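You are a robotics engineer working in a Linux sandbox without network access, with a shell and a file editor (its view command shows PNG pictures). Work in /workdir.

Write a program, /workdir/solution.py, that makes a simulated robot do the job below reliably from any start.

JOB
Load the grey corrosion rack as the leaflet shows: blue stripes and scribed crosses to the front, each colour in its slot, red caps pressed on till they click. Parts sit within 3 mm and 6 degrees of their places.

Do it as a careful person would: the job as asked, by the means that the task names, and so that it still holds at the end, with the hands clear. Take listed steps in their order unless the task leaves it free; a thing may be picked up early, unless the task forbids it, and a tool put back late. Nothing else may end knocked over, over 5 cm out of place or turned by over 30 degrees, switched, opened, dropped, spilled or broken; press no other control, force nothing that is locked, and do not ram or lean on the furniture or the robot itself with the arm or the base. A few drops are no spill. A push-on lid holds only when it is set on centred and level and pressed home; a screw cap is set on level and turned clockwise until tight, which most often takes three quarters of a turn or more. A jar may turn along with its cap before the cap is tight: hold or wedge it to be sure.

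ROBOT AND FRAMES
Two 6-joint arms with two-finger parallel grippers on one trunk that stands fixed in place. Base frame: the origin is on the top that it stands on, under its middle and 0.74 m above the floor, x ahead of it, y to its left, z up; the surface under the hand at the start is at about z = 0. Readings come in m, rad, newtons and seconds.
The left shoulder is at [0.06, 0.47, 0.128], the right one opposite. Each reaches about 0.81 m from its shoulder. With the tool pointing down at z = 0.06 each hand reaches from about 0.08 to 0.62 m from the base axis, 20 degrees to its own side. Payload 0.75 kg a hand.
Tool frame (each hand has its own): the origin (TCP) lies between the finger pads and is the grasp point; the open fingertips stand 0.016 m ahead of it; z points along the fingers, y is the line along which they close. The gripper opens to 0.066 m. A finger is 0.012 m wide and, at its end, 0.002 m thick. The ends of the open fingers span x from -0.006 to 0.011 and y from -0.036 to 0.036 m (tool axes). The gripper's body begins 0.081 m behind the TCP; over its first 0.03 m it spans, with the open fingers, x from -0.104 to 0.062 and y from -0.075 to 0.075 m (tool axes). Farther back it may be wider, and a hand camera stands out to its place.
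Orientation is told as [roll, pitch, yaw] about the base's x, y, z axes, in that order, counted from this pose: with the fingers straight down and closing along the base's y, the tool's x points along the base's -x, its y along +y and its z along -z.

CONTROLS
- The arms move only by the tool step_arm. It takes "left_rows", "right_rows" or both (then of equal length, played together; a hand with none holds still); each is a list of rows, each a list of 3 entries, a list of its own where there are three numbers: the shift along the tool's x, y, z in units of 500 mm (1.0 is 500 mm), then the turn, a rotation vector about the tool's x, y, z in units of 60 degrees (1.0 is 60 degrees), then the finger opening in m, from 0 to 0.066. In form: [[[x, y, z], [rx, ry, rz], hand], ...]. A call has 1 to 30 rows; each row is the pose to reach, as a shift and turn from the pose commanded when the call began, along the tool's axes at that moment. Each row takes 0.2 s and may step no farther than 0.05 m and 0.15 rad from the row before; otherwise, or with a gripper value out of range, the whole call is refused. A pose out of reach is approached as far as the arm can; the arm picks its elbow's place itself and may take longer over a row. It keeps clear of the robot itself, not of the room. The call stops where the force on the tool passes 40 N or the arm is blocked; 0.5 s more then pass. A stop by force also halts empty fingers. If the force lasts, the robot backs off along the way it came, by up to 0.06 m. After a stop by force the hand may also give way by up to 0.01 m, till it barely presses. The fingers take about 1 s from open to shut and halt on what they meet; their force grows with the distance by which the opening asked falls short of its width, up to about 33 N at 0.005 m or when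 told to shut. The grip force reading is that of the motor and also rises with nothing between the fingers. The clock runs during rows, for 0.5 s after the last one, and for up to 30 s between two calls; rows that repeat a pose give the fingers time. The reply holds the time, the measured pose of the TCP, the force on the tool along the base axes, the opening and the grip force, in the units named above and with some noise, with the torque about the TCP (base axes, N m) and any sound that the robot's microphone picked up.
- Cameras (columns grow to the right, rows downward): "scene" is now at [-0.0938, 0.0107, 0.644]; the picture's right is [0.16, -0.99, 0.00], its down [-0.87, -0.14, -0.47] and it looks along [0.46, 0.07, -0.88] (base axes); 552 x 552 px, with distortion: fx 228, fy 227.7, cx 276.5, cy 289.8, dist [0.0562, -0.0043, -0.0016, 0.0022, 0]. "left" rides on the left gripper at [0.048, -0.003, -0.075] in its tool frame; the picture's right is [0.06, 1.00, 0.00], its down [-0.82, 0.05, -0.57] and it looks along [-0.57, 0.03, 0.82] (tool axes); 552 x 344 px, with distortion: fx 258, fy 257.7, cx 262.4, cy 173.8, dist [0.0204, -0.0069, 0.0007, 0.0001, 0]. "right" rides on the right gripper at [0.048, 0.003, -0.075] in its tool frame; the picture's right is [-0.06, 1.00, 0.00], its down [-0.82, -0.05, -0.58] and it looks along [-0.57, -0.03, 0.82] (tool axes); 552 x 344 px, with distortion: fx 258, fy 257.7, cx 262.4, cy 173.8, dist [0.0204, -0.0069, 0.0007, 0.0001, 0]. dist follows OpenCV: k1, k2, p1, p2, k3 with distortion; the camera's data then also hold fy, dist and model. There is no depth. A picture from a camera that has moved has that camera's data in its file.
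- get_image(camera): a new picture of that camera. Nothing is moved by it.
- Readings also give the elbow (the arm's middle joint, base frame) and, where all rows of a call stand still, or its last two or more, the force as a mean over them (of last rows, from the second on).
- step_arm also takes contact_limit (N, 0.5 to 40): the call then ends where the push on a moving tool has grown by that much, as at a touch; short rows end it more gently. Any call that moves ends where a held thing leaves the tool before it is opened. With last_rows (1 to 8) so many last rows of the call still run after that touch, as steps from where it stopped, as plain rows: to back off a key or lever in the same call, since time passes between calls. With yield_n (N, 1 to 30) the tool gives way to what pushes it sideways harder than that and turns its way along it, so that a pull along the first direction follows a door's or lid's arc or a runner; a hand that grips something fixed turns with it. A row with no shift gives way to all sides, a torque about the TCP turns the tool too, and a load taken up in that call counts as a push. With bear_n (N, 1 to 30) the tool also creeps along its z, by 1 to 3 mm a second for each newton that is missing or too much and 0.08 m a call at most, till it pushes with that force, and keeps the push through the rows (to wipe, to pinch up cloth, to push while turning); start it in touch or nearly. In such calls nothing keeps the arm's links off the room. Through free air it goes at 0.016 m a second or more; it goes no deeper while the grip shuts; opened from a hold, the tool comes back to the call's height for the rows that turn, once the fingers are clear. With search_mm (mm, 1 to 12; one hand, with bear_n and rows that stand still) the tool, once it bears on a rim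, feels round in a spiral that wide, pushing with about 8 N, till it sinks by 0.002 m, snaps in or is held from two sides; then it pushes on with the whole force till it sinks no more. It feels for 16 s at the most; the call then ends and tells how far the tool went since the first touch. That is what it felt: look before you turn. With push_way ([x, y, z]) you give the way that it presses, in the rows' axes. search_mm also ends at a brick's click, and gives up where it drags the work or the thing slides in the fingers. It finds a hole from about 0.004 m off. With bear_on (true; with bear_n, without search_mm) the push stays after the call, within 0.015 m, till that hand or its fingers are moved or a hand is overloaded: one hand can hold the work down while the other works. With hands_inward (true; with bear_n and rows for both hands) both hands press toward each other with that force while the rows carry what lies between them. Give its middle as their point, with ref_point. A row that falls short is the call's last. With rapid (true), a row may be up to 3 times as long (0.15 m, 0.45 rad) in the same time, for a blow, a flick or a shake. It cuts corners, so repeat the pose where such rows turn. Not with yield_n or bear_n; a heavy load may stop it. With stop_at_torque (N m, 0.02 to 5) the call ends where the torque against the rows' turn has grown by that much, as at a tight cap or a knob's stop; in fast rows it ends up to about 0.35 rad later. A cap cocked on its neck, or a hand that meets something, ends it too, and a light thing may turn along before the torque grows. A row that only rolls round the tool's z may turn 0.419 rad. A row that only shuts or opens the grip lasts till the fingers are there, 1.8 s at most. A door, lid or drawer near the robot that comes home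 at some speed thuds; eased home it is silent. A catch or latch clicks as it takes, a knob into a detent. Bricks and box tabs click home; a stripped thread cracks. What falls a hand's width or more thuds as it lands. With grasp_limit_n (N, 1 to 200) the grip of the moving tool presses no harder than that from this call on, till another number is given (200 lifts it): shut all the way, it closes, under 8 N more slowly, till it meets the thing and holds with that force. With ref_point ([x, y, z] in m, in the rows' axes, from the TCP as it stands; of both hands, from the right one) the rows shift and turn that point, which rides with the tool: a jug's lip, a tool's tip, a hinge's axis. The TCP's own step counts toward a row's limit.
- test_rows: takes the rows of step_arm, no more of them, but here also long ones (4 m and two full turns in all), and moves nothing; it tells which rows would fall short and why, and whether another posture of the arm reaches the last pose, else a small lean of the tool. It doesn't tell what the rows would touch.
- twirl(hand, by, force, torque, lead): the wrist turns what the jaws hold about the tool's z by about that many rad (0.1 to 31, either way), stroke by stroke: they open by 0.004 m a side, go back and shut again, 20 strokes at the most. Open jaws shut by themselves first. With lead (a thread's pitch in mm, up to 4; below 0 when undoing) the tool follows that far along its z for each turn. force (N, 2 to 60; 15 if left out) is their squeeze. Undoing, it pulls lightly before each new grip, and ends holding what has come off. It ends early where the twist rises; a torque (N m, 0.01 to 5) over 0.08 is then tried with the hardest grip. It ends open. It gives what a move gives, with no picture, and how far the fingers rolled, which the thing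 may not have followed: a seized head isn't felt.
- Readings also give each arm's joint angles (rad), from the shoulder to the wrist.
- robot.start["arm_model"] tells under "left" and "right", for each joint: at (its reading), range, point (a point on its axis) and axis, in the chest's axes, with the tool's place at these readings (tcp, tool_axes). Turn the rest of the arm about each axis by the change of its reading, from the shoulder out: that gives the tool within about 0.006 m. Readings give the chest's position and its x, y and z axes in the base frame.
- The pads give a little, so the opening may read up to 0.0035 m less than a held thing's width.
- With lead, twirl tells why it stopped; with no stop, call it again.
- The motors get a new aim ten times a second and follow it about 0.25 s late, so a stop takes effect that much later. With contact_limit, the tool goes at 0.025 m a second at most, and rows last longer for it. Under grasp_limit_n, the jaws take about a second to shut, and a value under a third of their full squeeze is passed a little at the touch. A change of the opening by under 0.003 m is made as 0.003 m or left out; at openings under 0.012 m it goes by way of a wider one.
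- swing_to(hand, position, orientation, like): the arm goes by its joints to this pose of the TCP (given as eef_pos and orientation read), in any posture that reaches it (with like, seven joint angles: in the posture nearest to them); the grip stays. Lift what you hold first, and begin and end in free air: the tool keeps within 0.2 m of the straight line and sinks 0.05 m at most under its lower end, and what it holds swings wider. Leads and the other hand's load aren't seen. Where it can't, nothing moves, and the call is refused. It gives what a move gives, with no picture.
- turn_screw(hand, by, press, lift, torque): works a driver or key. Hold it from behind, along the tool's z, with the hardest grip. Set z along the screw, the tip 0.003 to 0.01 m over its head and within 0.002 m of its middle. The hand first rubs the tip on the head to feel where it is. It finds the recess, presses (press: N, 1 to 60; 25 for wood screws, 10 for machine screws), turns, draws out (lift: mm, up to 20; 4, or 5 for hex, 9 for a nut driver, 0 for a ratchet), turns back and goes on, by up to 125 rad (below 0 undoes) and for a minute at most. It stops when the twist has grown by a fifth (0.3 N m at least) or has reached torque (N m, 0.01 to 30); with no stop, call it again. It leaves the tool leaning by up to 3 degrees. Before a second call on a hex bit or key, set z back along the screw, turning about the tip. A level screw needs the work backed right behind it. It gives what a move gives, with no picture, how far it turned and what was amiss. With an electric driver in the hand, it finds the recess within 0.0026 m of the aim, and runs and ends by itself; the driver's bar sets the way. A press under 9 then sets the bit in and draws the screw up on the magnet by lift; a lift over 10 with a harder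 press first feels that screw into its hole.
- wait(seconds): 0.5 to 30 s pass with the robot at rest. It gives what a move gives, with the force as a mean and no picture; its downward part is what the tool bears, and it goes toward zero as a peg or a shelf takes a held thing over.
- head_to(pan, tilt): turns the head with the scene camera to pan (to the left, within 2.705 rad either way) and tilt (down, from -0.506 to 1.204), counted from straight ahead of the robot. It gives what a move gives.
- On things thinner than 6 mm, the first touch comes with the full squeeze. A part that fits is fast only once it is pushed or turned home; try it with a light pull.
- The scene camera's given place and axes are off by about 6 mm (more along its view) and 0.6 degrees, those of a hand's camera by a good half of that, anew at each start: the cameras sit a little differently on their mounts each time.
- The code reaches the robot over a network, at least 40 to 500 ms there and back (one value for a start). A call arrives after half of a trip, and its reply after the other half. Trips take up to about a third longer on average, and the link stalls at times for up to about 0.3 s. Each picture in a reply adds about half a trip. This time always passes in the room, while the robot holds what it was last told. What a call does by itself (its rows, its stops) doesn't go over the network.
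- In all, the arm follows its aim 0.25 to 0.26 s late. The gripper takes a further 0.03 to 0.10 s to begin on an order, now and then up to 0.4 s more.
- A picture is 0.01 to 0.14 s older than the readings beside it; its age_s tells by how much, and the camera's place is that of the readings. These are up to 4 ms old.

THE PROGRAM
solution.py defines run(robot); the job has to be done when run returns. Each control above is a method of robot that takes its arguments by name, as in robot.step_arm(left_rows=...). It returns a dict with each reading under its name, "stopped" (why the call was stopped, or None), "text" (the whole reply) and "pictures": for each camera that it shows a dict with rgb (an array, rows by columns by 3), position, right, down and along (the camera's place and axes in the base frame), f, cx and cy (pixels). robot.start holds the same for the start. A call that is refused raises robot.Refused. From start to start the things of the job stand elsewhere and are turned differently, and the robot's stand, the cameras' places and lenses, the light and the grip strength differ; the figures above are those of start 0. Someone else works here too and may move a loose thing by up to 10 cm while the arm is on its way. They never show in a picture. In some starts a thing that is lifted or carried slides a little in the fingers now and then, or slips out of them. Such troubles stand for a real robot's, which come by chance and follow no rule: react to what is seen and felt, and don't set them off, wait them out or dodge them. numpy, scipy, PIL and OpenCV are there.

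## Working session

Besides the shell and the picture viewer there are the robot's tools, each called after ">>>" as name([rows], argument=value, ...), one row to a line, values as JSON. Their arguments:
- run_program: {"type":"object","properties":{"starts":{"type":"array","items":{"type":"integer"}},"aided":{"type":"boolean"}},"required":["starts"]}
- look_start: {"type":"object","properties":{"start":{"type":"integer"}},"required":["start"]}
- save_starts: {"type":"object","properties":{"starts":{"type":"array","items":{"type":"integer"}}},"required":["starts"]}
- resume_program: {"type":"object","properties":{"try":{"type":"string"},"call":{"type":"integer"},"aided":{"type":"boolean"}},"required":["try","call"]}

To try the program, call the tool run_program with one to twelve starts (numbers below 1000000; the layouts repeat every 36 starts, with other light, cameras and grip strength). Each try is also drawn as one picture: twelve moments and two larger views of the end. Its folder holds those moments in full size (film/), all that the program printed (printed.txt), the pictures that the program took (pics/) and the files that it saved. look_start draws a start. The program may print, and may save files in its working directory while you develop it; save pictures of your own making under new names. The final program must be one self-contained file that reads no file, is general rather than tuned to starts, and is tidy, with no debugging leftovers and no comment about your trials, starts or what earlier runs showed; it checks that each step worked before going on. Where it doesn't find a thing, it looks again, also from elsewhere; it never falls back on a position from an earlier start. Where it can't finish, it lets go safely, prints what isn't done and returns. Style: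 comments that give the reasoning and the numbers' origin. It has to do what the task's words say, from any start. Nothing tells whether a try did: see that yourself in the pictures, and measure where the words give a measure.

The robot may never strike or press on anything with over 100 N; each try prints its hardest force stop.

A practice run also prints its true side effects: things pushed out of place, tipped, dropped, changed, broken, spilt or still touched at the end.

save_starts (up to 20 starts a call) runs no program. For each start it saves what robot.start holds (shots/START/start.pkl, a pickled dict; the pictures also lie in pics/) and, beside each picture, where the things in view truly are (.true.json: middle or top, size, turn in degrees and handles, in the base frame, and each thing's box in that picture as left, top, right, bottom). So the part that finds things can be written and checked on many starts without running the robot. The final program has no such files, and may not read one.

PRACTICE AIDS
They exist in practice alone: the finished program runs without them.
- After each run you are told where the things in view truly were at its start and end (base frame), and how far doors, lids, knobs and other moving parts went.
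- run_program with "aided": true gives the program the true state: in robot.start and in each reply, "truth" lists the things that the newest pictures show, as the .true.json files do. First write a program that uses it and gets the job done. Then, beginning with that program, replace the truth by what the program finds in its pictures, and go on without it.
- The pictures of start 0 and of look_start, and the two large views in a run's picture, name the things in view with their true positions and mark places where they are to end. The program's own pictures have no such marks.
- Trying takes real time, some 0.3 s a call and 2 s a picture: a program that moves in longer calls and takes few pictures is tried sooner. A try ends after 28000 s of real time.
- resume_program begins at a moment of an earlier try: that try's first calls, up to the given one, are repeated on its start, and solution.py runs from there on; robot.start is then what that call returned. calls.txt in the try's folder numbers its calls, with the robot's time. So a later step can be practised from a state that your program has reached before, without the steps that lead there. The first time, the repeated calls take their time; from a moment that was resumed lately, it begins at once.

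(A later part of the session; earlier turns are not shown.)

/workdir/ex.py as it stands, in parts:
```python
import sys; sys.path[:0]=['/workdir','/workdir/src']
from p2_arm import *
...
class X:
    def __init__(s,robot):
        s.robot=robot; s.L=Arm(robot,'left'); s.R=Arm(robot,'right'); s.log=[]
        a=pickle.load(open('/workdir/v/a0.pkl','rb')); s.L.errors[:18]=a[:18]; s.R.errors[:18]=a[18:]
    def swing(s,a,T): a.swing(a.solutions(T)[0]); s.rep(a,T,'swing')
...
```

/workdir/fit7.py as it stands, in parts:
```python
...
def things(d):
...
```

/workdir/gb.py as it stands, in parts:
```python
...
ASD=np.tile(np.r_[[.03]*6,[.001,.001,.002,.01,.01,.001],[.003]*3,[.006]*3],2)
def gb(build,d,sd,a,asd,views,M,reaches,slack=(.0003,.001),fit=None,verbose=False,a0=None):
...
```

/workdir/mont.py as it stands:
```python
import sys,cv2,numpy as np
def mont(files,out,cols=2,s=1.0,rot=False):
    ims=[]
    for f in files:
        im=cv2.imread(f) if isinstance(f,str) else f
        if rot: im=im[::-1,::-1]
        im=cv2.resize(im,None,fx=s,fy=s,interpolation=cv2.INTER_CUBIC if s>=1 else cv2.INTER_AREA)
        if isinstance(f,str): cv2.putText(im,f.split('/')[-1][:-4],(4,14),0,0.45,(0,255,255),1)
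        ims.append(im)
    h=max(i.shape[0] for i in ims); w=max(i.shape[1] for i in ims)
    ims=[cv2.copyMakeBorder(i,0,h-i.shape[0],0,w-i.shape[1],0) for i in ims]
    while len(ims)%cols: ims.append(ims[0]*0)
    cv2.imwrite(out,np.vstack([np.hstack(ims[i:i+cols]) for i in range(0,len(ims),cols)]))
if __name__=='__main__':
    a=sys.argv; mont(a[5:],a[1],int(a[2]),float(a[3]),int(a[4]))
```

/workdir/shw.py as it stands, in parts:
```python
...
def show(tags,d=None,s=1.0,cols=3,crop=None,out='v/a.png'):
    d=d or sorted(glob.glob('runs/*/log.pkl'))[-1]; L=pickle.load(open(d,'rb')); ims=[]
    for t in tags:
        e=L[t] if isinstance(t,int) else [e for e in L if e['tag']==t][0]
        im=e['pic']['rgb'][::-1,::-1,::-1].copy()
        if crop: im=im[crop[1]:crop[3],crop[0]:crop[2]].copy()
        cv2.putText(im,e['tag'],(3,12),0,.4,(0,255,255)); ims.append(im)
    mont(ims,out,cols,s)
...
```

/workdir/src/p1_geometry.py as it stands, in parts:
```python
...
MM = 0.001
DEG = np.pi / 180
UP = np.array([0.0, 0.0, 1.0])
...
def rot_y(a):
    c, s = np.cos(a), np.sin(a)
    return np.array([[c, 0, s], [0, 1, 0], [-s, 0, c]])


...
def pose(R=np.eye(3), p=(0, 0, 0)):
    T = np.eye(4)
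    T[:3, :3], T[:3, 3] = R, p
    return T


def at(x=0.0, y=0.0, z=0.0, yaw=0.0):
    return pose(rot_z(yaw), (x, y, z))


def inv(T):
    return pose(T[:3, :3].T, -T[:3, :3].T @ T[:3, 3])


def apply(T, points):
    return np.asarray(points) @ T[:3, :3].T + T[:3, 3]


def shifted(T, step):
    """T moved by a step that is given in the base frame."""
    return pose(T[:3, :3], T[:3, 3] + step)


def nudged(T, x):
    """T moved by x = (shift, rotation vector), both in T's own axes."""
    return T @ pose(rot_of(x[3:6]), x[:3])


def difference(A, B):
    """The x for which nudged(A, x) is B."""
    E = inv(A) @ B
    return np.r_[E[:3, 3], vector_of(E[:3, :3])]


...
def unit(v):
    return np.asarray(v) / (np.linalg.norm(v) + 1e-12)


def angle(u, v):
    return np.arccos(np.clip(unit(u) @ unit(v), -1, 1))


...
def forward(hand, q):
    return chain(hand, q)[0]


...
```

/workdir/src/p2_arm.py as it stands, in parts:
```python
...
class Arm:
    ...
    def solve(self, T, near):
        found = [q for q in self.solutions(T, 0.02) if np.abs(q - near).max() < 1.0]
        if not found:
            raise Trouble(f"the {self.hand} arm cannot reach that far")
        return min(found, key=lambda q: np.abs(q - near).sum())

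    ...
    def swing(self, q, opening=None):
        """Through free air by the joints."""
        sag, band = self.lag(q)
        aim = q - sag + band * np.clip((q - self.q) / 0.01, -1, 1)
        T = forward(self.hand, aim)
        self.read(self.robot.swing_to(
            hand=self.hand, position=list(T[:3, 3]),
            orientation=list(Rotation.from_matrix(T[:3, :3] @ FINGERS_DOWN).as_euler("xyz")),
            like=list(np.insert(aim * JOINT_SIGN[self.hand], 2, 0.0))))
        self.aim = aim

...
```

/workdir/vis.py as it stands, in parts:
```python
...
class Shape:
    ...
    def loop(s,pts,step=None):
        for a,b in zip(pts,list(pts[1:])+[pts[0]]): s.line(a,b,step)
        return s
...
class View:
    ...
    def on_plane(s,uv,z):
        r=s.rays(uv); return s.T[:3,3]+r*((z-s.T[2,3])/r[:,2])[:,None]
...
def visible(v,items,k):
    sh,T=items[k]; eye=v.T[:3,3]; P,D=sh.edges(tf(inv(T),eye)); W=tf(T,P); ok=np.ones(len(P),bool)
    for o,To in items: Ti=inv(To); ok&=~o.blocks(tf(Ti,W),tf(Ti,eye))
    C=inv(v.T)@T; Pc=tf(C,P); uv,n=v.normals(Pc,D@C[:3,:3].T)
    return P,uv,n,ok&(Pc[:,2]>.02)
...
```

View /workdir/v/a.png

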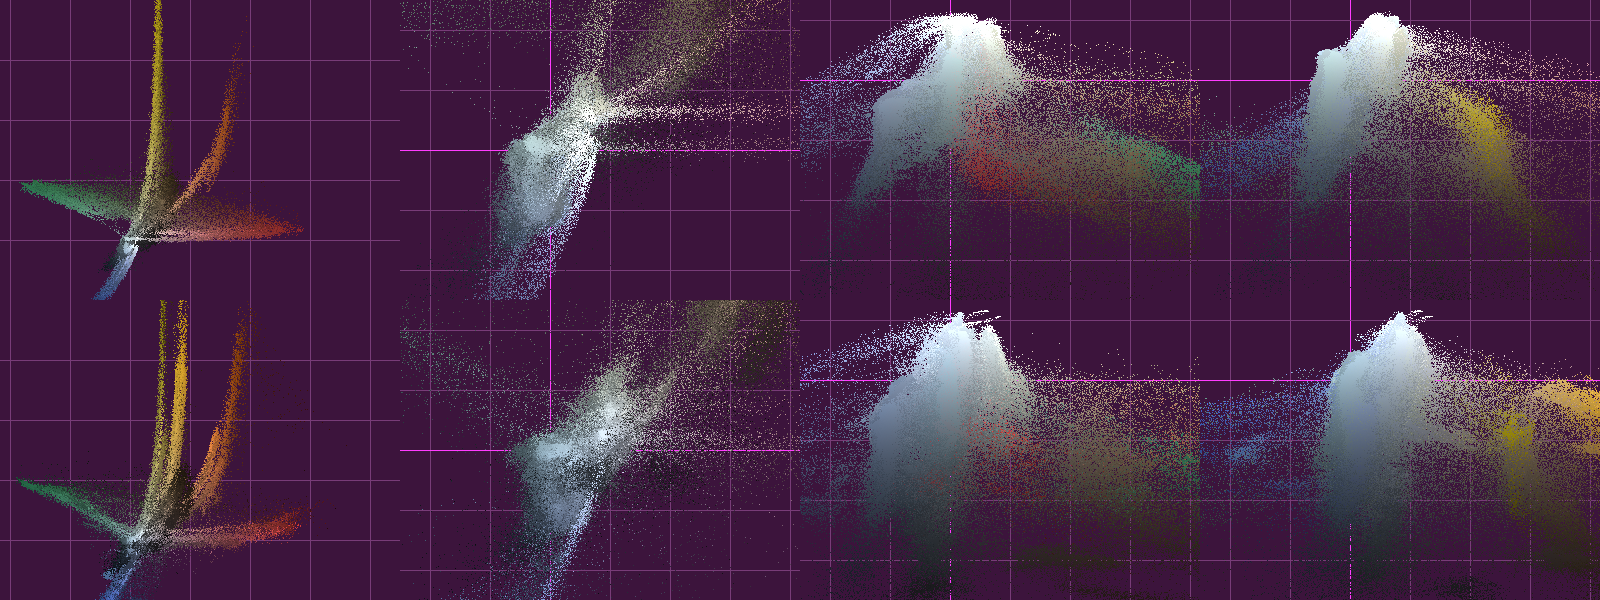

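```bash
cd /workdir/src && cat > p3_things.py <<'EOF'
from p2_arm import *


# ----------------------------------------------------------------------------------------------
# Models of the things. All sizes were measured in close-up pictures and are written in mm.
# A thing's frame: z up from its foot, x to its rear, y to its left.
# ----------------------------------------------------------------------------------------------

class Shape:
    """Boxes and upright cones, with points sampled along the edges that show in a picture."""

    def __init__(self, step=3):
        self.step = step
        self.points, self.tangents = np.zeros((0, 3)), np.zeros((0, 3))
        self.boxes, self.cones = [], []

    def _add(self, points, tangents):
        self.points = np.vstack([self.points, points * MM])
        self.tangents = np.vstack([self.tangents, tangents])
        return self

    def line(self, a, b):
        a, b = np.array(a, float), np.array(b, float)
        n = max(1, round(np.linalg.norm(b - a) / self.step))
        return self._add(a + (np.arange(n)[:, None] + 0.5) / n * (b - a), [unit(b - a)] * n)

    def rectangle(self, x0, x1, y0, y1, z):
        corners = [(x0, y0, z), (x1, y0, z), (x1, y1, z), (x0, y1, z)]
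        for k in range(4):
            self.line(corners[k - 1], corners[k])
        return self

    def ring(self, x, y, z, r):
        a = np.linspace(0, 2 * np.pi, int(np.clip(2.5 * r, 10, 48)), endpoint=False)
        c, s = np.cos(a), np.sin(a)
        return self._add(np.c_[x + r * c, y + r * s, z + 0 * a], np.c_[-s, c, 0 * a])

    def box(self, x0, x1, y0, y1, z0, z1, edges=True):
        self.boxes.append(np.array([[x0, y0, z0], [x1, y1, z1]]) * MM)
        if edges:
            self.rectangle(x0, x1, y0, y1, z0).rectangle(x0, x1, y0, y1, z1)
            for x in (x0, x1):
                for y in (y0, y1):
                    self.line((x, y, z0), (x, y, z1))
        return self

    def cone(self, x, y, z0, r0, z1, r1=None):
        self.cones.append(np.array([x, y, z0, r0, z1, r0 if r1 is None else r1]) * MM)
        return self

    def socket(self, x, y, z0, z1, outer, inner):
        self.cone(x, y, z0, outer, z1).ring(x, y, z0, outer)
        return self.ring(x, y, z1, outer).ring(x, y, z1, inner)

    def finish(self):
        """Work out the corner points of each solid, and a ball round them all."""
        a = np.linspace(0, 2 * np.pi, 16, endpoint=False)
        self.hulls = [np.array(np.meshgrid(*box.T)).reshape(3, -1).T for box in self.boxes]
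        for x, y, z0, r0, z1, r1 in self.cones:
            self.hulls.append(np.vstack([np.c_[x + r * np.cos(a), y + r * np.sin(a), z + 0 * a]
                                         for r, z in ((r0, z0), (r1, z1))]))
        self.corners = np.vstack(self.hulls)
        self.middle = (self.corners.min(0) + self.corners.max(0)) / 2
        self.radius = np.linalg.norm(self.corners - self.middle, axis=1).max()
        return self

    def edges(self, eye):
        """The fixed edges and the cones' outlines as seen from eye."""
        points, tangents = [self.points], [self.tangents]
        for x, y, z0, r0, z1, r1 in self.cones:
            way = eye[:2] - (x, y)
            cosine = (r0 + (r1 - r0) * (eye[2] - z0) / (z1 - z0)) / (np.hypot(*way) + 1e-9)
            n = round((z1 - z0) / (3 * MM))
            if abs(cosine) < 1 and n > 0:
                for a in np.arctan2(way[1], way[0]) + np.arccos(cosine) * np.array([1, -1]):
                    low = np.array([x + r0 * np.cos(a), y + r0 * np.sin(a), z0])
                    high = np.array([x + r1 * np.cos(a), y + r1 * np.sin(a), z1])
                    points.append(low + (np.arange(n)[:, None] + 0.5) / n * (high - low))
                    tangents.append([unit(high - low)] * n)
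        return np.vstack(points), np.vstack(tangents)

    def hides(self, points, eye, skin=0.3 * MM):
        """Which points lie behind a solid. The skin lets a solid's own edges show."""
        ray = eye - points
        ray[np.abs(ray) < 1e-9] = 1e-9
        hidden = np.zeros(len(points), bool)
        for low, high in self.boxes:
            a, b = (low + skin - points) / ray, (high - skin - points) / ray
            hidden |= np.minimum(a, b).max(1).clip(0) < np.maximum(a, b).min(1).clip(None, 1)
        for x, y, z0, r0, z1, r1 in self.cones:
            a, b = (z0 + skin - points[:, 2]) / ray[:, 2], (z1 - skin - points[:, 2]) / ray[:, 2]
            t0, t1 = np.minimum(a, b).clip(0), np.maximum(a, b).clip(None, 1)
            slope, off = (r1 - r0) / (z1 - z0), points[:, :2] - (x, y)
            r, dr = r0 - skin + slope * (points[:, 2] - z0), slope * ray[:, 2]
            A, B = (ray[:, :2] ** 2).sum(1) - dr * dr, (off * ray[:, :2]).sum(1) - r * dr
            t = np.array([t0, t1, np.clip(-B / (A + 1e-15), t0, t1)])
            hidden |= (t0 < t1) & (((A * t + 2 * B) * t).min(0) + (off ** 2).sum(1) < r * r)
        return hidden

    def distance(self, points):
        """Distance of each point from the nearest solid, below 0 inside."""
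        beyond = [np.maximum(low - points, points - high) for low, high in self.boxes]
        for x, y, z0, r0, z1, r1 in self.cones:
            z, slope = points[:, 2], (r1 - r0) / (z1 - z0)
            out = np.hypot(points[:, 0] - x, points[:, 1] - y) - r0 - slope * (z.clip(z0, z1) - z0)
            beyond.append(np.stack([out / np.hypot(1, slope), z0 - z, z - z1], 1))
        beyond = np.array(beyond)
        return (np.sqrt((beyond.clip(0) ** 2).sum(2)) + beyond.max(2).clip(None, 0)).min(0)


RACK_TOP, TRAY_TOP = 23, 10
ROD_SEATS = [(70.2, 35), (70.2, -35)]
TUBE_SEATS = [(70.2, 112), (70.2, -112)]
REAR_BAR_X, FRONT_BAR_X, PEG_Y = -5.8, -71.8, 127
SLOT_Y = [90, 30, -30, -90]                                    # from the left, on bars and stand
TRAY_TUBES = [(82, 48), (82, -48)]
TRAY_RODS = [(-80, -25), (-80, -74.5)]
STAND_ROWS = [32, -32]


def rack_shape():
    shape = Shape(5).box(-104.8, 104.8, -155, 155, 0, RACK_TOP - 1, edges=False)
    shape.rectangle(-104.8, 104.8, -155, 155, RACK_TOP - 0.8)       # middle of the 2 mm chamfer
    for x in (REAR_BAR_X, FRONT_BAR_X):
        for y in (PEG_Y, -PEG_Y):
            shape.cone(x, y, RACK_TOP, 4, 48.8).cone(x, y, 48.8, 4, 51.8, 2.7)
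            shape.ring(x, y, RACK_TOP + 0.3, 4).ring(x, y, 51.8, 2.7)
    for x, y in ROD_SEATS:
        shape.socket(x, y, RACK_TOP + 0.3, 48.7, 11.35, 6.4)
    for x, y in TUBE_SEATS:
        shape.socket(x, y, RACK_TOP + 0.3, 50.8, 17.2, 12.4)
    return shape


def tray_shape():
    shape = Shape(5).box(-114, 114, -99, 99, 0, TRAY_TOP, edges=False)
    shape.rectangle(-114, 114, -99, 99, TRAY_TOP)
    for x, y in TRAY_TUBES:
        shape.socket(x, y, TRAY_TOP, 24.6, 18, 14)
    for x, y in TRAY_RODS:
        shape.socket(x, y, TRAY_TOP, 27.4, 11.5, 8.2)
    for y in (48, -48):
        shape.socket(0, y, TRAY_TOP, 35, 10, 5.2)
    return shape


def stand_shape():
    shape = Shape(6).box(-50, 50, -125, 125, 0, 10)
    for x in STAND_ROWS:
        shape.box(x - 12, x + 12, -125, 125, 10, 30)
    return shape


def bar_shape():
    shape = Shape(4).box(-14.6, 15.4, -138, 138, 0, 22, edges=False)
    shape.rectangle(-14.6, 15.4, -138, 138, 22).ring(0, PEG_Y, 22, 4.5).ring(0, -PEG_Y, 22, 4.5)
    for y in SLOT_Y:
        shape.rectangle(-0.6, 5.0, y - 26, y + 26, 22)
    return shape


def panel_shape():
    return Shape().box(-1, 1, -25, 25, 0, 75)


def rod_shape():
    shape = Shape().cone(0, 0, 0, 5, 1.2, 6).cone(0, 0, 1.2, 6, 81).cone(0, 0, 81, 4, 94)
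    return shape.ring(0, 0, 0.6, 5.6).ring(0, 0, 80.5, 6).ring(0, 0, 81, 4).ring(0, 0, 93.6, 3.7)


def cap_shape():
    shape = Shape().cone(0, 0, 0, 7.4, 16.5).cone(0, 0, 16.5, 7.4, 20, 4.8)
    return shape.ring(0, 0, 0, 7.4).ring(0, 0, 16.5, 7.4).ring(0, 0, 20, 4.8)


def tube_shape():
    shape = Shape().cone(0, 0, 0, 11, 1.2, 12).cone(0, 0, 1.2, 12, 100)
    return shape.ring(0, 0, 0.6, 11.6).ring(0, 0, 100, 12).ring(0, 0, 100, 9.6)


def funnel_shape():
    shape = Shape().cone(0, 0, 0, 4, 30).cone(0, 0, 30, 4, 62, 27).cone(0, 0, 62, 27, 72)
    return shape.ring(0, 0, 0, 4).ring(0, 0, 62, 27).ring(0, 0, 72, 27).ring(0, 0, 72, 25)


def leaflet_shape():
    """The printed card alone; its frame leans back by LEAFLET_LEAN."""
    return Shape(10).box(0, 3, -215, 215, 0, 320)


LEAFLET_LEAN = 20 * DEG
STANDING = np.eye(4)


def lying(tilt, height):
    """Resting pose of a thing that has fallen over towards +x; its foot is at that height."""
    return pose(rot_y(tilt * DEG), (0, 0, height * MM))


class Kind:
    def __init__(self, name, shape, colour, rests=(STANDING,), turned=False):
        self.name, self.shape, self.colour = name, shape.finish(), colour
        self.rests = rests          # the poses in which it can rest on a flat top
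        self.turned = turned        # the same all round its z axis


RACK = Kind("rack", rack_shape(), "grey")
TRAY = Kind("tray", tray_shape(), "cream")
STAND = Kind("stand", stand_shape(), "wood or panel")
LEAFLET = Kind("leaflet", leaflet_shape(), "white", [lying(LEAFLET_LEAN / DEG, 0)])
BAR = Kind("bar", bar_shape(), "white")
ROD = Kind("rod", rod_shape(), None, [STANDING, lying(90, 6)], turned=True)
CAP = Kind("cap", cap_shape(), "red", [STANDING, lying(90, 7.4)], turned=True)
TUBE = Kind("tube", tube_shape(), None, [STANDING, lying(90, 12)], turned=True)
FUNNEL = Kind("funnel", funnel_shape(), "orange", [STANDING, lying(69.6, 3.75)], turned=True)
PANEL = Kind("panel", panel_shape(), "panel", [lying(90, 1), lying(-90, 1)])


class Thing:
    """A thing rests on the table, or on its carrier, with which it then moves."""

    def __init__(self, kind, T, carrier=None, colour=None):
        self.kind, self.shape, self.colour = kind, kind.shape, colour or kind.colour
        self.carrier, self.local = carrier, T
        self.seat = None

    @property
    def T(self):
        return self.local if self.carrier is None else self.carrier.T @ self.local

    @T.setter
    def T(self, T):
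        self.local = T if self.carrier is None else inv(self.carrier.T) @ T

    @property
    def middle(self):
        return apply(self.T, self.shape.middle)

    def put(self, T, carrier=None, seat=None):
        self.carrier, self.seat = carrier, seat
        self.T = T

    def __str__(self):
        return f"{self.colour} panel" if self.kind is PANEL else self.kind.name
EOF
cat > p4_vision.py <<'EOF'
from p3_things import *


# ----------------------------------------------------------------------------------------------
# Pictures: colours, and fitting the models' edges to them
# ----------------------------------------------------------------------------------------------

PANEL_COLOURS = ("red", "yellow", "green", "black")
# Cross-sections of a finger in the tool frame, mm: z, x from, x to, inner and outer face
# (counted from the pad). Measured by looking at one hand with the other's camera.
FINGER = np.array([(16, -1.5, 8.5, 0, 2), (0, -7, 13, 0, 9), (-20, -16, 19, 1, 19),
                   (-42, -26, 28, 3, 25), (-55, -25, 24, 4, 25), (-72, -18, 18, 4, 25)]) * MM


def ramp(x, low, high):
    return np.clip((x - low) / (high - low), 0, 1)


class View:
    def __init__(self, picture):
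        self.height, self.width = picture["rgb"].shape[:2]
        self.focal = np.array([picture["f"], picture.get("fy", picture["f"])])
        self.centre = np.array([picture["cx"], picture["cy"]])
        self.distortion = np.array(picture.get("dist", np.zeros(5)), float)
        U, _, V = np.linalg.svd(np.c_[picture["right"], picture["down"], picture["along"]])
        self.T = pose(U @ V, picture["position"])
        self.rgb = cv2.GaussianBlur(picture["rgb"].astype(np.float32), (0, 0), 0.7)
        self.dx = cv2.Sobel(self.rgb, -1, 1, 0, scale=1 / 8)
        self.dy = cv2.Sobel(self.rgb, -1, 0, 1, scale=1 / 8)
        self.free = np.ones((self.height, self.width), bool)
        self.colours = {}

    @property
    def eye(self):
        return self.T[:3, 3]

    def pixels(self, points):
        """Pixels of points given in the camera's frame."""
        x, y = np.clip(points[:, :2] / points[:, 2:].clip(1e-3), -2, 2).T
        k1, k2, p1, p2, k3 = self.distortion
        r = x * x + y * y
        gain = 1 + r * (k1 + r * (k2 + r * k3))
        return np.stack([x * gain + 2 * p1 * x * y + p2 * (r + 2 * x * x),
                         y * gain + 2 * p2 * x * y + p1 * (r + 2 * y * y)], 1) * self.focal + self.centre

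    def project(self, points):
        return self.pixels(apply(inv(self.T), np.reshape(points, (-1, 3))))

    def rays(self, uv):
        K = np.array([[self.focal[0], 0, self.centre[0]], [0, self.focal[1], self.centre[1]], UP])
        xy = cv2.undistortPoints(np.array(uv, float).reshape(-1, 1, 2), K, self.distortion)[:, 0]
        return np.c_[xy, np.ones(len(xy))] @ self.T[:3, :3].T

    def on_level(self, uv, z):
        """Where the pixels' rays meet the level z."""
        rays = self.rays(uv)
        return self.eye + rays * (z - self.eye[2]) / rays[:, 2:].clip(None, -1e-3)

    def lookup(self, image, uv):
        u, v = np.round(uv[..., 0]).astype(int), np.round(uv[..., 1]).astype(int)
        return image[v.clip(0, self.height - 1), u.clip(0, self.width - 1)]

    def sees(self, uv, border=2):
        inside = (uv >= border) & (uv < (self.width - 1 - border, self.height - 1 - border))
        return inside.all(-1) & self.lookup(self.free, uv)

    def paint(self, hulls, grow=0):
        """Mask of the convex bodies with these corner points."""
        mask = np.zeros((self.height, self.width), np.uint8)
        for corners in hulls:
            points = apply(inv(self.T), corners)
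            if points[:, 2].max() > 0.01:
                outline = cv2.convexHull(np.round(self.pixels(points) * 8).astype(np.int32))
                cv2.fillConvexPoly(mask, outline, 1, shift=3)
        if grow:
            mask = cv2.dilate(mask, cv2.getStructuringElement(cv2.MORPH_ELLIPSE, (2 * grow + 1,) * 2))
        return mask > 0

    def covered_by(self, things, grow=0):
        return self.paint([apply(t.T, hull) for t in things for hull in t.shape.hulls], grow)

    def mask_fingers(self, tcp, gap, grow):
        hulls = []
        for side in (1, -1):
            sections = [[(x, side * (gap / 2 + y), s[0]) for x in s[1:3] for y in s[3:5]]
                        for s in FINGER]
            hulls += [apply(tcp, a + b) for a, b in zip(sections, sections[1:])]
        self.free = ~self.paint(hulls, grow)

    def set_colours(self, table):
        """Colours are judged as ratios to the table's, which takes out cast and exposure.
        The bounds lie between the clusters that the things' pixels form in these ratios."""
        r, g, b = np.moveaxis(np.log((self.rgb + 4) / (table + 4)), -1, 0).astype(np.float32)
        u, v, light = r - g, g - b, np.log((self.rgb.sum(-1) + 12) / (table.sum() + 12))
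        c = self.colours
        c["red"] = ramp(u, 0.25, 0.65) * ramp(0.45 * u - v, -0.1, 0.05)
        c["orange"] = ramp(u, 0.3, 0.5) * ramp(v - 0.45 * u, 0, 0.15) * ramp(u + v, 0.7, 1.1)
        c["yellow"] = ramp(v, 0.5, 0.9) * ramp(-u, -0.5, -0.38)
        c["green"] = ramp(-u, 0.15, 0.45) * ramp(v, 0, 0.15)
        c["blue"] = ramp(-v, 0.22, 0.4)
        c["black"] = ramp(-light, 0.8, 1.2) * ramp(-np.hypot(u, v), -0.35, -0.2)
        c["grey"] = ramp(-v, 0.025, 0.07) * ramp(-light, 0.08, 0.25) * ramp(light, -1.5, -1.2)
        c["cream"] = ramp(u + v, 0.06, 0.12) * ramp(-u - v, -0.4, -0.3) * ramp(light, -0.3, -0.1)
        c["white"] = ramp(light, -0.1, 0.4)
        c["panel"] = np.max([c[name] for name in PANEL_COLOURS], 0)
        c["wood or panel"] = np.maximum(c["panel"], ramp(u + v, 0.2, 0.4) * ramp(-light, 0.2, 0.5))

    def edges_of(self, thing, others):
        """The thing's edge points that show: in the base frame, as pixels, and their normals."""
        T = thing.T
        points, tangents = thing.shape.edges(apply(inv(T), self.eye))
        points, tangents = apply(T, points), tangents @ T[:3, :3].T
        uv = self.project(points)
        shown = self.sees(uv) & ((points - self.eye) @ self.T[:3, 2] > 0.02)
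        way = thing.middle - self.eye
        reach = thing.shape.radius / np.linalg.norm(way)
        for other in {thing, *others}:
            to_other = other.middle - self.eye
            if angle(way, to_other) < 1.5 * (reach + other.shape.radius / np.linalg.norm(to_other)):
                back = inv(other.T)
                shown[shown] = ~other.shape.hides(apply(back, points[shown]), apply(back, self.eye))
        along = self.project(points[shown] + tangents[shown] * 1e-4) - uv[shown]
        along /= np.linalg.norm(along, axis=1, keepdims=True) + 1e-12
        return points[shown], uv[shown], along[:, ::-1] * (1, -1)

    def match(self, uv, normals, reach):
        """For each edge point: how far along its normal the picture's edge lies, and a weight."""
        offsets = np.arange(-reach - 1, reach + 1.01, 0.5)
        spots = uv[:, None] + offsets[:, None] * normals[:, None]
        slope = 0
        for k in (-1, 0, 1):
            grid = (spots + k * normals[:, None, ::-1] * (1, -1)).astype(np.float32)
            for image, n in ((self.dx, normals[:, None, :1]), (self.dy, normals[:, None, 1:])):
                slope = slope + cv2.remap(image, grid, None, cv2.INTER_LINEAR) * n / 3
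        slope = np.sqrt((slope ** 2).mean(-1)) * self.sees(spots, 1)
        before, mid, after = slope[:, :-2], slope[:, 1:-1], slope[:, 2:]
        peak = (mid >= before) & (mid > after) & (before > 0) & (after > 0)
        best = (peak * mid / (mid + 6) * np.exp(-(offsets[1:-1] / reach) ** 2)).argmax(1)
        peak, a, b, c = (x[np.arange(len(best)), best] for x in (peak, before, mid, after))
        miss = offsets[best + 1] + 0.25 * (a - c) / np.minimum(a - 2 * b + c, -1e-6)
        # The grain gives slopes of up to about 1.5 grey levels a pixel.
        return miss * peak, peak * (b > 1.5) * b * b / (b * b + 9)

    def evidence(self, colour, blur):
        """Four images for correlation: edge direction (doubled angle) and the colour's slope."""
        if (colour, blur) not in self.colours:
            power = (self.dx ** 2 + self.dy ** 2).mean(-1) + 1e-6
            weight = 1 / ((np.sqrt(power) + 3) * np.sqrt(power))
            layers = [(self.dx ** 2 - self.dy ** 2).mean(-1) * weight,
                      (2 * self.dx * self.dy).mean(-1) * weight]
            for order in ((1, 0), (0, 1)):
                layers.append(cv2.Sobel(self.colours[colour], cv2.CV_32F, *order, scale=3 / 8)
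                              if colour else 0 * weight)
            image = np.dstack(layers).astype(np.float32) * self.free[..., None]
            self.colours[colour, blur] = cv2.GaussianBlur(image, (0, 0), blur) * np.float32(blur ** 0.5)
        return self.colours[colour, blur]

    def best_shift(self, group, others, reach):
        """The shift in the picture that lays the group's edges best on it, and a score."""
        found = [self.edges_of(thing, others) for thing in group]
        uv, normals = np.vstack([f[1] for f in found]), np.vstack([f[2] for f in found])
        if len(uv) < 8:
            return 0.0, np.zeros(2)
        # On the outline, the thing's colour has to grow towards the inside.
        mask = self.covered_by(group).astype(np.float32)
        inward = self.lookup(mask, uv + 2 * normals) - self.lookup(mask, uv - 2 * normals)
        nx, ny = normals.T
        spots = np.round(uv).astype(int)
        low, size = spots.min(0), np.ptp(spots, axis=0) + 1
        kernel = np.zeros((size[1], size[0], 4), np.float32)
        np.add.at(kernel, tuple((spots - low).T[::-1]),
                  np.c_[nx * nx - ny * ny, 2 * nx * ny, inward * nx, inward * ny] / (len(uv) + 10))
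        image = self.evidence(group[0].colour, int(1 + size.max() / 130))
        image = cv2.copyMakeBorder(image, *[reach] * 4, cv2.BORDER_CONSTANT)
        window = image[low[1]:low[1] + size[1] + 2 * reach, low[0]:low[0] + size[0] + 2 * reach]
        _, score, _, spot = cv2.minMaxLoc(cv2.matchTemplate(window, kernel, cv2.TM_CCORR))
        return score, np.array(spot, float) - reach


def search(view, group, others, reach, yaws=(0,)):
    """Slide and turn the group's first thing on its level to where it fits the picture best."""
    thing = group[0]
    start, middle = thing.T, thing.middle
    pixels = int(np.clip(reach * view.focal[0] / np.linalg.norm(middle - view.eye), 3, 120))
    results = []
    for yaw in yaws:
        thing.T = at(*middle, yaw) @ at(*-middle) @ start
        score, shift = view.best_shift(group, others, pixels)
        step = view.on_level(view.project(middle) + shift, middle[2])[0] - middle
        results.append((score, shifted(thing.T, step)))
    score, thing.T = max(results, key=lambda result: result[0])
    return score


def fit(views, group, others, frame, spread, reaches=(4, 3, 2, 1.5, 1.5), expected=None):
    """Move the group's first thing till the edges lie on those in the pictures (Gauss-Newton,
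    with outliers weighted down). It is expected at `expected`, give or take `spread` in the axes
    of `frame`. Returns the share of the edge points that were found, and the information matrix."""
    thing = group[0]
    expected = thing.T if expected is None else expected
    x = difference(frame, thing.T @ inv(expected) @ frame)
    prior = np.diag(1 / np.array(spread) ** 2)
    share, information = 0.0, prior * 0
    for reach in reaches:
        rows, misses, weights = [], [], []
        for view in views:
            for member in group:
                points, uv, normals = view.edges_of(member, others)
                if len(points):
                    miss, weight = view.match(uv, normals, reach)
                    moves = [nudged(frame, step) @ inv(frame) for step in np.eye(6) * 1e-5]
                    rows.append(np.array([((view.project(apply(move, points)) - uv) * normals).sum(1)
                                          for move in moves]).T / 1e-5)
                    misses.append(miss)
                    weights.append(weight)
        if not rows:
            return 0.0, prior * 0
        J, miss, weight = np.vstack(rows), np.concatenate(misses), np.concatenate(weights)
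        step = np.zeros(6)
        for k in range(5):
            scale = max(reach / (2 + k), 0.5)
            # Neighbouring points share their errors, so each counts for less than one.
            w = 0.3 * weight / (1 + ((miss - J @ step) / scale) ** 2) ** 2 / scale ** 2
            information = J.T @ (J * w[:, None])
            step = np.linalg.solve(information + prior, J.T @ (w * miss) - prior @ x)
        x += step
        thing.T = nudged(frame, x) @ inv(frame) @ expected
        share = ((weight > 0.25) & (np.abs(miss - J @ step) < 1)).sum() / (len(miss) + 5)
    return share, information
EOF
cd .. && cat > dv.py <<'EOF'
import sys; sys.path[:0]=['/workdir','/workdir/src']
from p4_vision import *
from mont import mont
import pickle,glob,time
np.set_printoptions(precision=2,suppress=True,linewidth=190)
def draw(v,things,s=2,rot=True,others=None,mask=False):
    im=cv2.resize(v.rgb[...,::-1].clip(0,255).astype(np.uint8),None,fx=s,fy=s,interpolation=cv2.INTER_CUBIC)
    if mask:
        m=cv2.resize(v.free.astype(np.uint8),None,fx=s,fy=s,interpolation=cv2.INTER_NEAREST); im[cv2.morphologyEx(m,cv2.MORPH_GRADIENT,np.ones((2,2)))>0]=(255,0,255)
    for t in things:
        for u in np.round((v.edges_of(t,things if others is None else others)[1]+.5)*s-.5).astype(int): im[u[1]:u[1]+1+(s>2),u[0]:u[0]+1+(s>2)]=(0,255,0)
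    return np.ascontiguousarray(im[::-1,::-1]) if rot else im
A0=pickle.load(open('/workdir/v/a0.pkl','rb'))
def logview(e):
    v=View(e['pic']); h=e['hand']; a=A0[:18] if h=='left' else A0[18:]
    M=inv(forward(h,e['q']))@v.T; v.T=nudged(e['tcp']@M,a[12:18]); v.mask_fingers(e['tcp'],e['gap'],0); return v
EOF
cat > t1.py <<'EOF'
from dv import *
L={e['tag']:e for e in pickle.load(open('runs/013_start0/log.pkl','rb'))}
rack=Thing(RACK,at(.3542,.0943)); tray=Thing(TRAY,at(.2347,-.2253,0,-.081)); st=Thing(STAND,at(.2747,.4239,0,22*DEG))
pan=[Thing(PANEL,at(x*MM,y*MM,.013),st) for x in STAND_ROWS for y in SLOT_Y]
W=[rack,tray,st,*pan,Thing(LEAFLET,at(.565,.02)@LEAFLET.rests[0]),Thing(CAP,at(.1606,-.1931,.01)),Thing(FUNNEL,at(.4684,-.3242))]
mont([draw(logview(L[k]),W,2,mask=True)[:,150:950] for k in ('capat','funat','panat','caphover')],'v/a.png',2)
EOF
python3 t1.py
```

```text
(no output)
```

View /workdir/v/a.png

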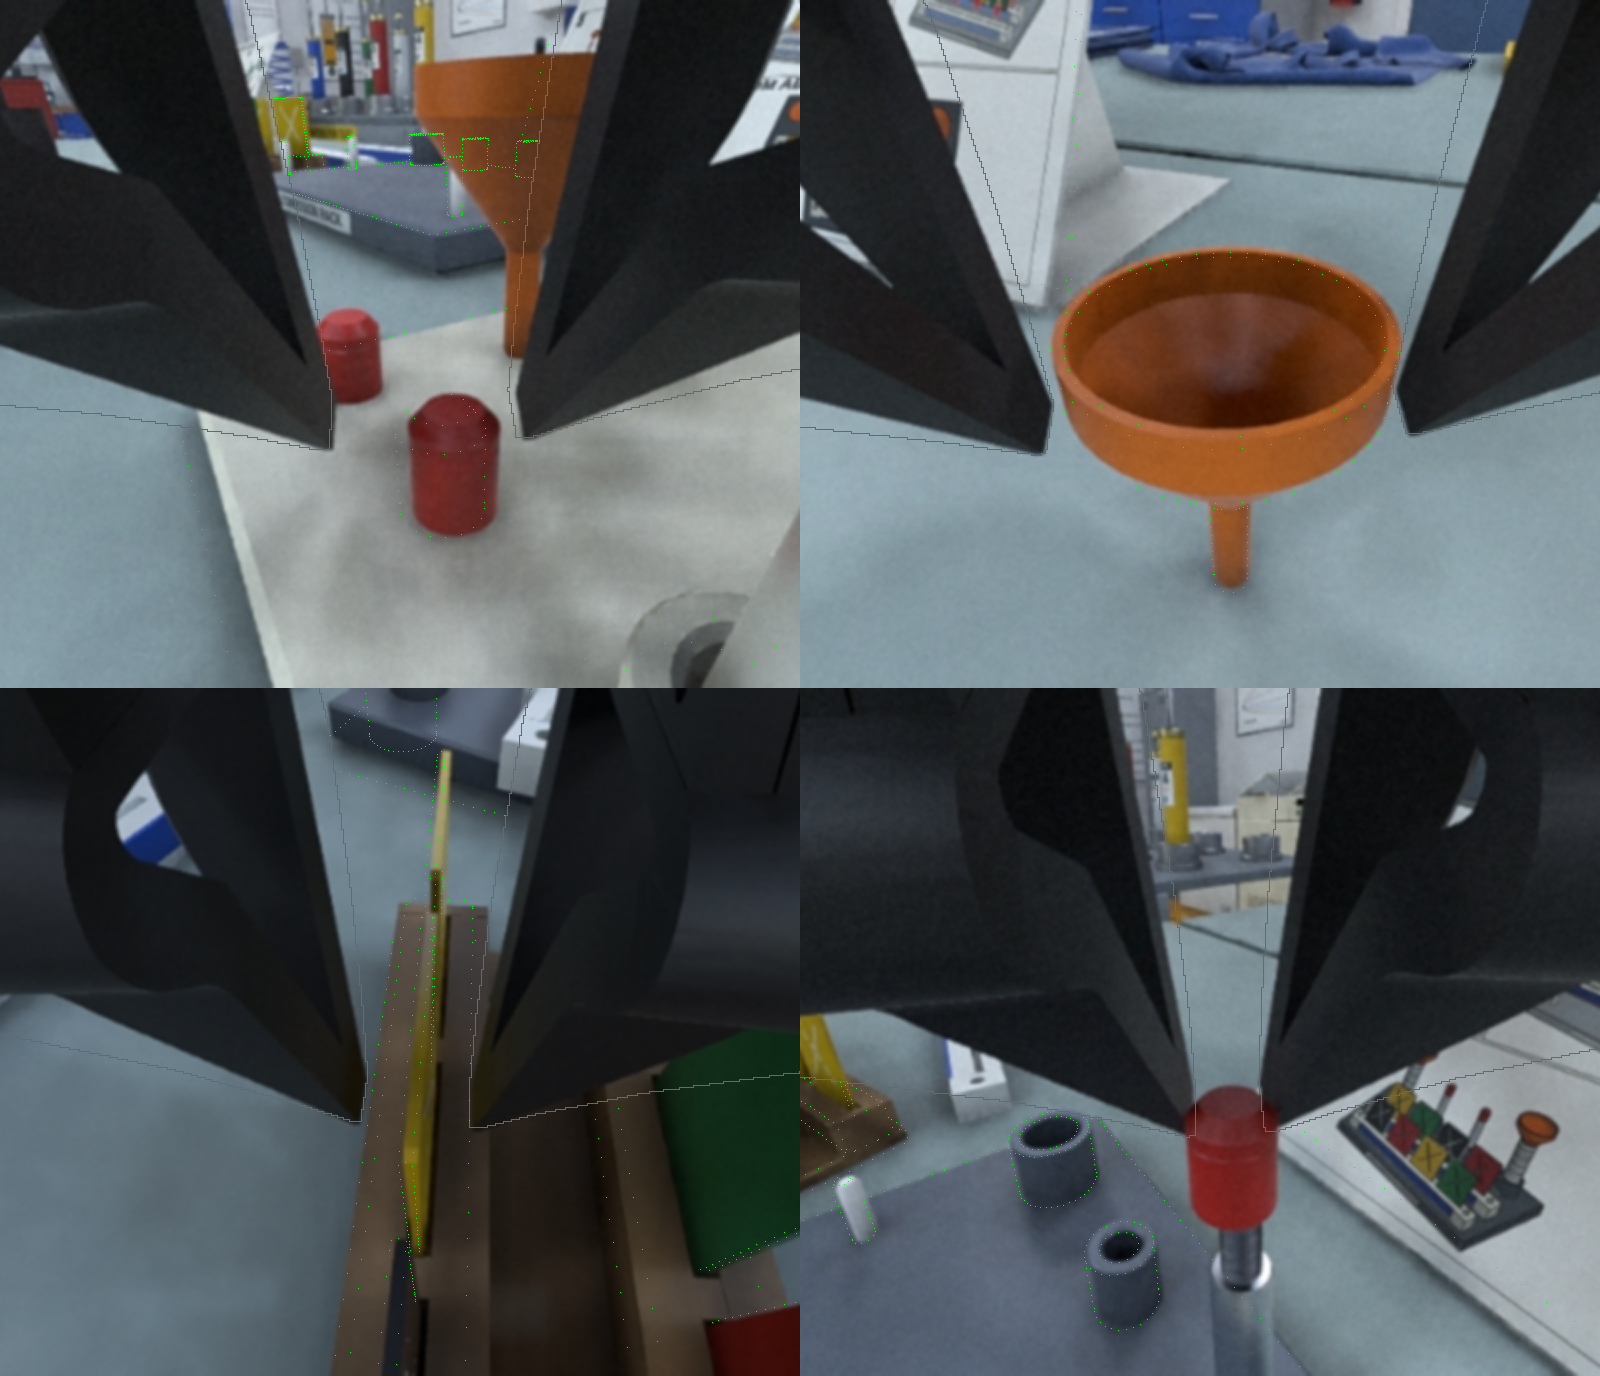

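```bash
cd /workdir && cat > fit8.py <<'EOF'
from gb import *
V,dr,a,M=pickle.load(open('v/L5.pkl','rb'))
def stand(d):
    bx,by,bh,rw,rh,X,Y,yaw,ph,pz=d*1e-3
    s=Shape(.005).box(-bx,bx,-by,by,0,bh)
    for x in (.032,-.032): s.box(x-rw,x+rw,-by,by,bh,rh)
    T=pose(Rz(yaw),(X,Y,0)); p=Shape().box(-.001,.001,-.025,.025,0,.075)
    return [(s,T)]+[(p,T@pose(np.eye(3),(x,y,pz))) for x in (.032,-.032) for y in (.09,.03,-.03,-.09)]
d=np.array([50,125,10,13,30,274.7,423.9,384,75,13.]); U=[V[i] for i in (5,7,66,67,68,69,70)if i<len(V)]
d,s,_,_=gb(stand,d,np.array([3,3,3,2,3,2,2,10,0,.5]),a,ASD*.05,U,M,[4,3,3,2,2,1.5,1.5]); print('stand',d,s)
def leaf(d):
    W,H,lean,X,Y,yaw,z=d*1e-3; s=Shape(.01); s.loop([(0,-W,0),(0,W,0),(0,W,H),(0,-W,H)])
    return [(s,pose(Rz(yaw)@Ry(lean),(X,Y,z)))]
sc=View(pickle.load(open('runs/008_start0/scene.pkl','rb'))['pictures']['scene'])
print(sc.on_plane([(219,238),(328,238)],0), sc.T[:3,3])
for uv in ((211,143),(339,143)):
    for x in (.62,.66,.7): r=sc.rays([uv])[0]; print(sc.T[:3,3]+r*(x-sc.T[0,3])/r[0],end=' ')
    print()
pickle.dump(d,open('v/d8.pkl','wb'))
mont([draw(U[2],stand(d),2)[150:688,200:1000],draw(U[3],stand(d),2)[150:688,200:1000]],'v/a.png',2)
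EOF
python3 fit8.py; cat > fit9.py <<'EOF'
from dv import *
import p4_vision as pv
from scipy.optimize import minimize
L=[e for e in pickle.load(open('runs/013_start0/log.pkl','rb')) if e['tag'] in('funat','tubeat','rodat','rodheld','barat','capheld')]
VV=[logview(e) for e in L]
D=[cv2.morphologyEx(((v.rgb.max(-1)<72)&~v.free).astype(np.uint8),cv2.MORPH_OPEN,np.ones((3,3)))>0 for v in VV]
Z=[16,0,-20,-42,-55,-72]; X0=[-1.5,-7,-16,-26,-25,-18]
def masks(p):
    p=p.reshape(6,4); out=[]
    for v,e in zip(VV,L):
        H=[]
        for s in (1,-1):
            S=[[(x*MM,s*(e['gap']/2+y*MM),z*MM) for x,y in ((x0,q[1]),(q[0],q[1]),(q[2],q[3]),(x0,q[3]))] for z,x0,q in zip(Z,X0,p)]
            H+=[apply(e['tcp'],a+b) for a,b in zip(S,S[1:])]
        out.append(v.paint(H))
    return out
p=np.array([(8.5,0,8.5,2),(13,0,13,9),(19,1,19,19),(28,3,28,25),(24,4,24,25),(18,4,18,25)],float).ravel(); p0=p.copy()
def cost(p): return sum(8*(d&~m).sum()+(m&~d).sum() for m,d in zip(masks(p),D))+15*((p-p0)**2).sum()
c=cost(p)
for step in (2,1,1,.5,.5):
    for j in range(20):
        for s in (step,-step):
            while True:
                q=p.copy(); q[j]+=s; k=cost(q)
                if k<c: p,c=q,k
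                else: break
print(p.reshape(6,4),[(int((d&~m).sum()),int((m&~d).sum())) for m,d in zip(masks(p),D)])
EOF
python3 fit9.py
```

```text
stand [ 49.98 121.57   8.23  16.07  30.17 274.28 423.38 379.36  75.    13.39] [0.09 0.15 0.43 0.05 0.34 0.36 0.43 1.94 0.   0.29]
[[ 0.57  0.23  0.  ]
 [ 0.57 -0.2   0.  ]] [-0.09 -0.    0.65]
[0.62 0.19 0.32] [0.66 0.2  0.3 ] [0.7  0.21 0.28] 
[ 0.62 -0.18  0.32] [ 0.66 -0.19  0.3 ] [ 0.7  -0.2   0.28] 
[[ 8.5  0.   8.5  2. ]
 [13.   0.  13.   8.5]
 [16.5  3.5 15.  22.5]
 [28.   4.  28.  25. ]
 [24.   2.  24.  25. ]
 [18.   4.  18.  25. ]] [(33, 14909), (62, 10435), (308, 9222), (52, 15147), (35, 12986), (582, 8139)]
```

```bash
cd /workdir && cat > fit10.py <<'EOF'
from gb import *
V,dr,a,M=pickle.load(open('v/L5.pkl','rb'))
def leaf(d):
    W,H,lean,X,Y,yaw,z=d*1e-3; s=Shape(.01); s.loop([(0,-W,0),(0,W,0),(0,W,H),(0,-W,H)])
    return [(s,pose(Rz(yaw)@Ry(lean),(X,Y,z)))]
d=np.array([213,305,520,565,17,0,2.])
U=[v for v in V[:46] if (lambda r:(r[3]&v.sees(r[1])).sum()>20)(visible(v,leaf(d),0))]; print(len(U))
d,s,_,_=gb(leaf,d,np.array([5,20,60,8,8,20,2]),a,ASD*.05,U,M,[14,12,10,8,6,4,3,2]); print(d,s)
sc=View(pickle.load(open('runs/008_start0/scene.pkl','rb'))['pictures']['scene'])
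A=cv2.imread('v/a.png')
mont([A[100:538,:800],A[100:538,800:],draw(U[1],leaf(d),2)[:438,200:1000],draw(sc,leaf(d),3,False)[380:818,450:1250]],'v/a.png',2)
EOF
python3 fit10.py
```

```text
36
[204.45 305.   523.48 540.84  10.38   6.84   8.83] [ 0.26 20.    2.46  0.55  0.55  1.27  0.65]
```

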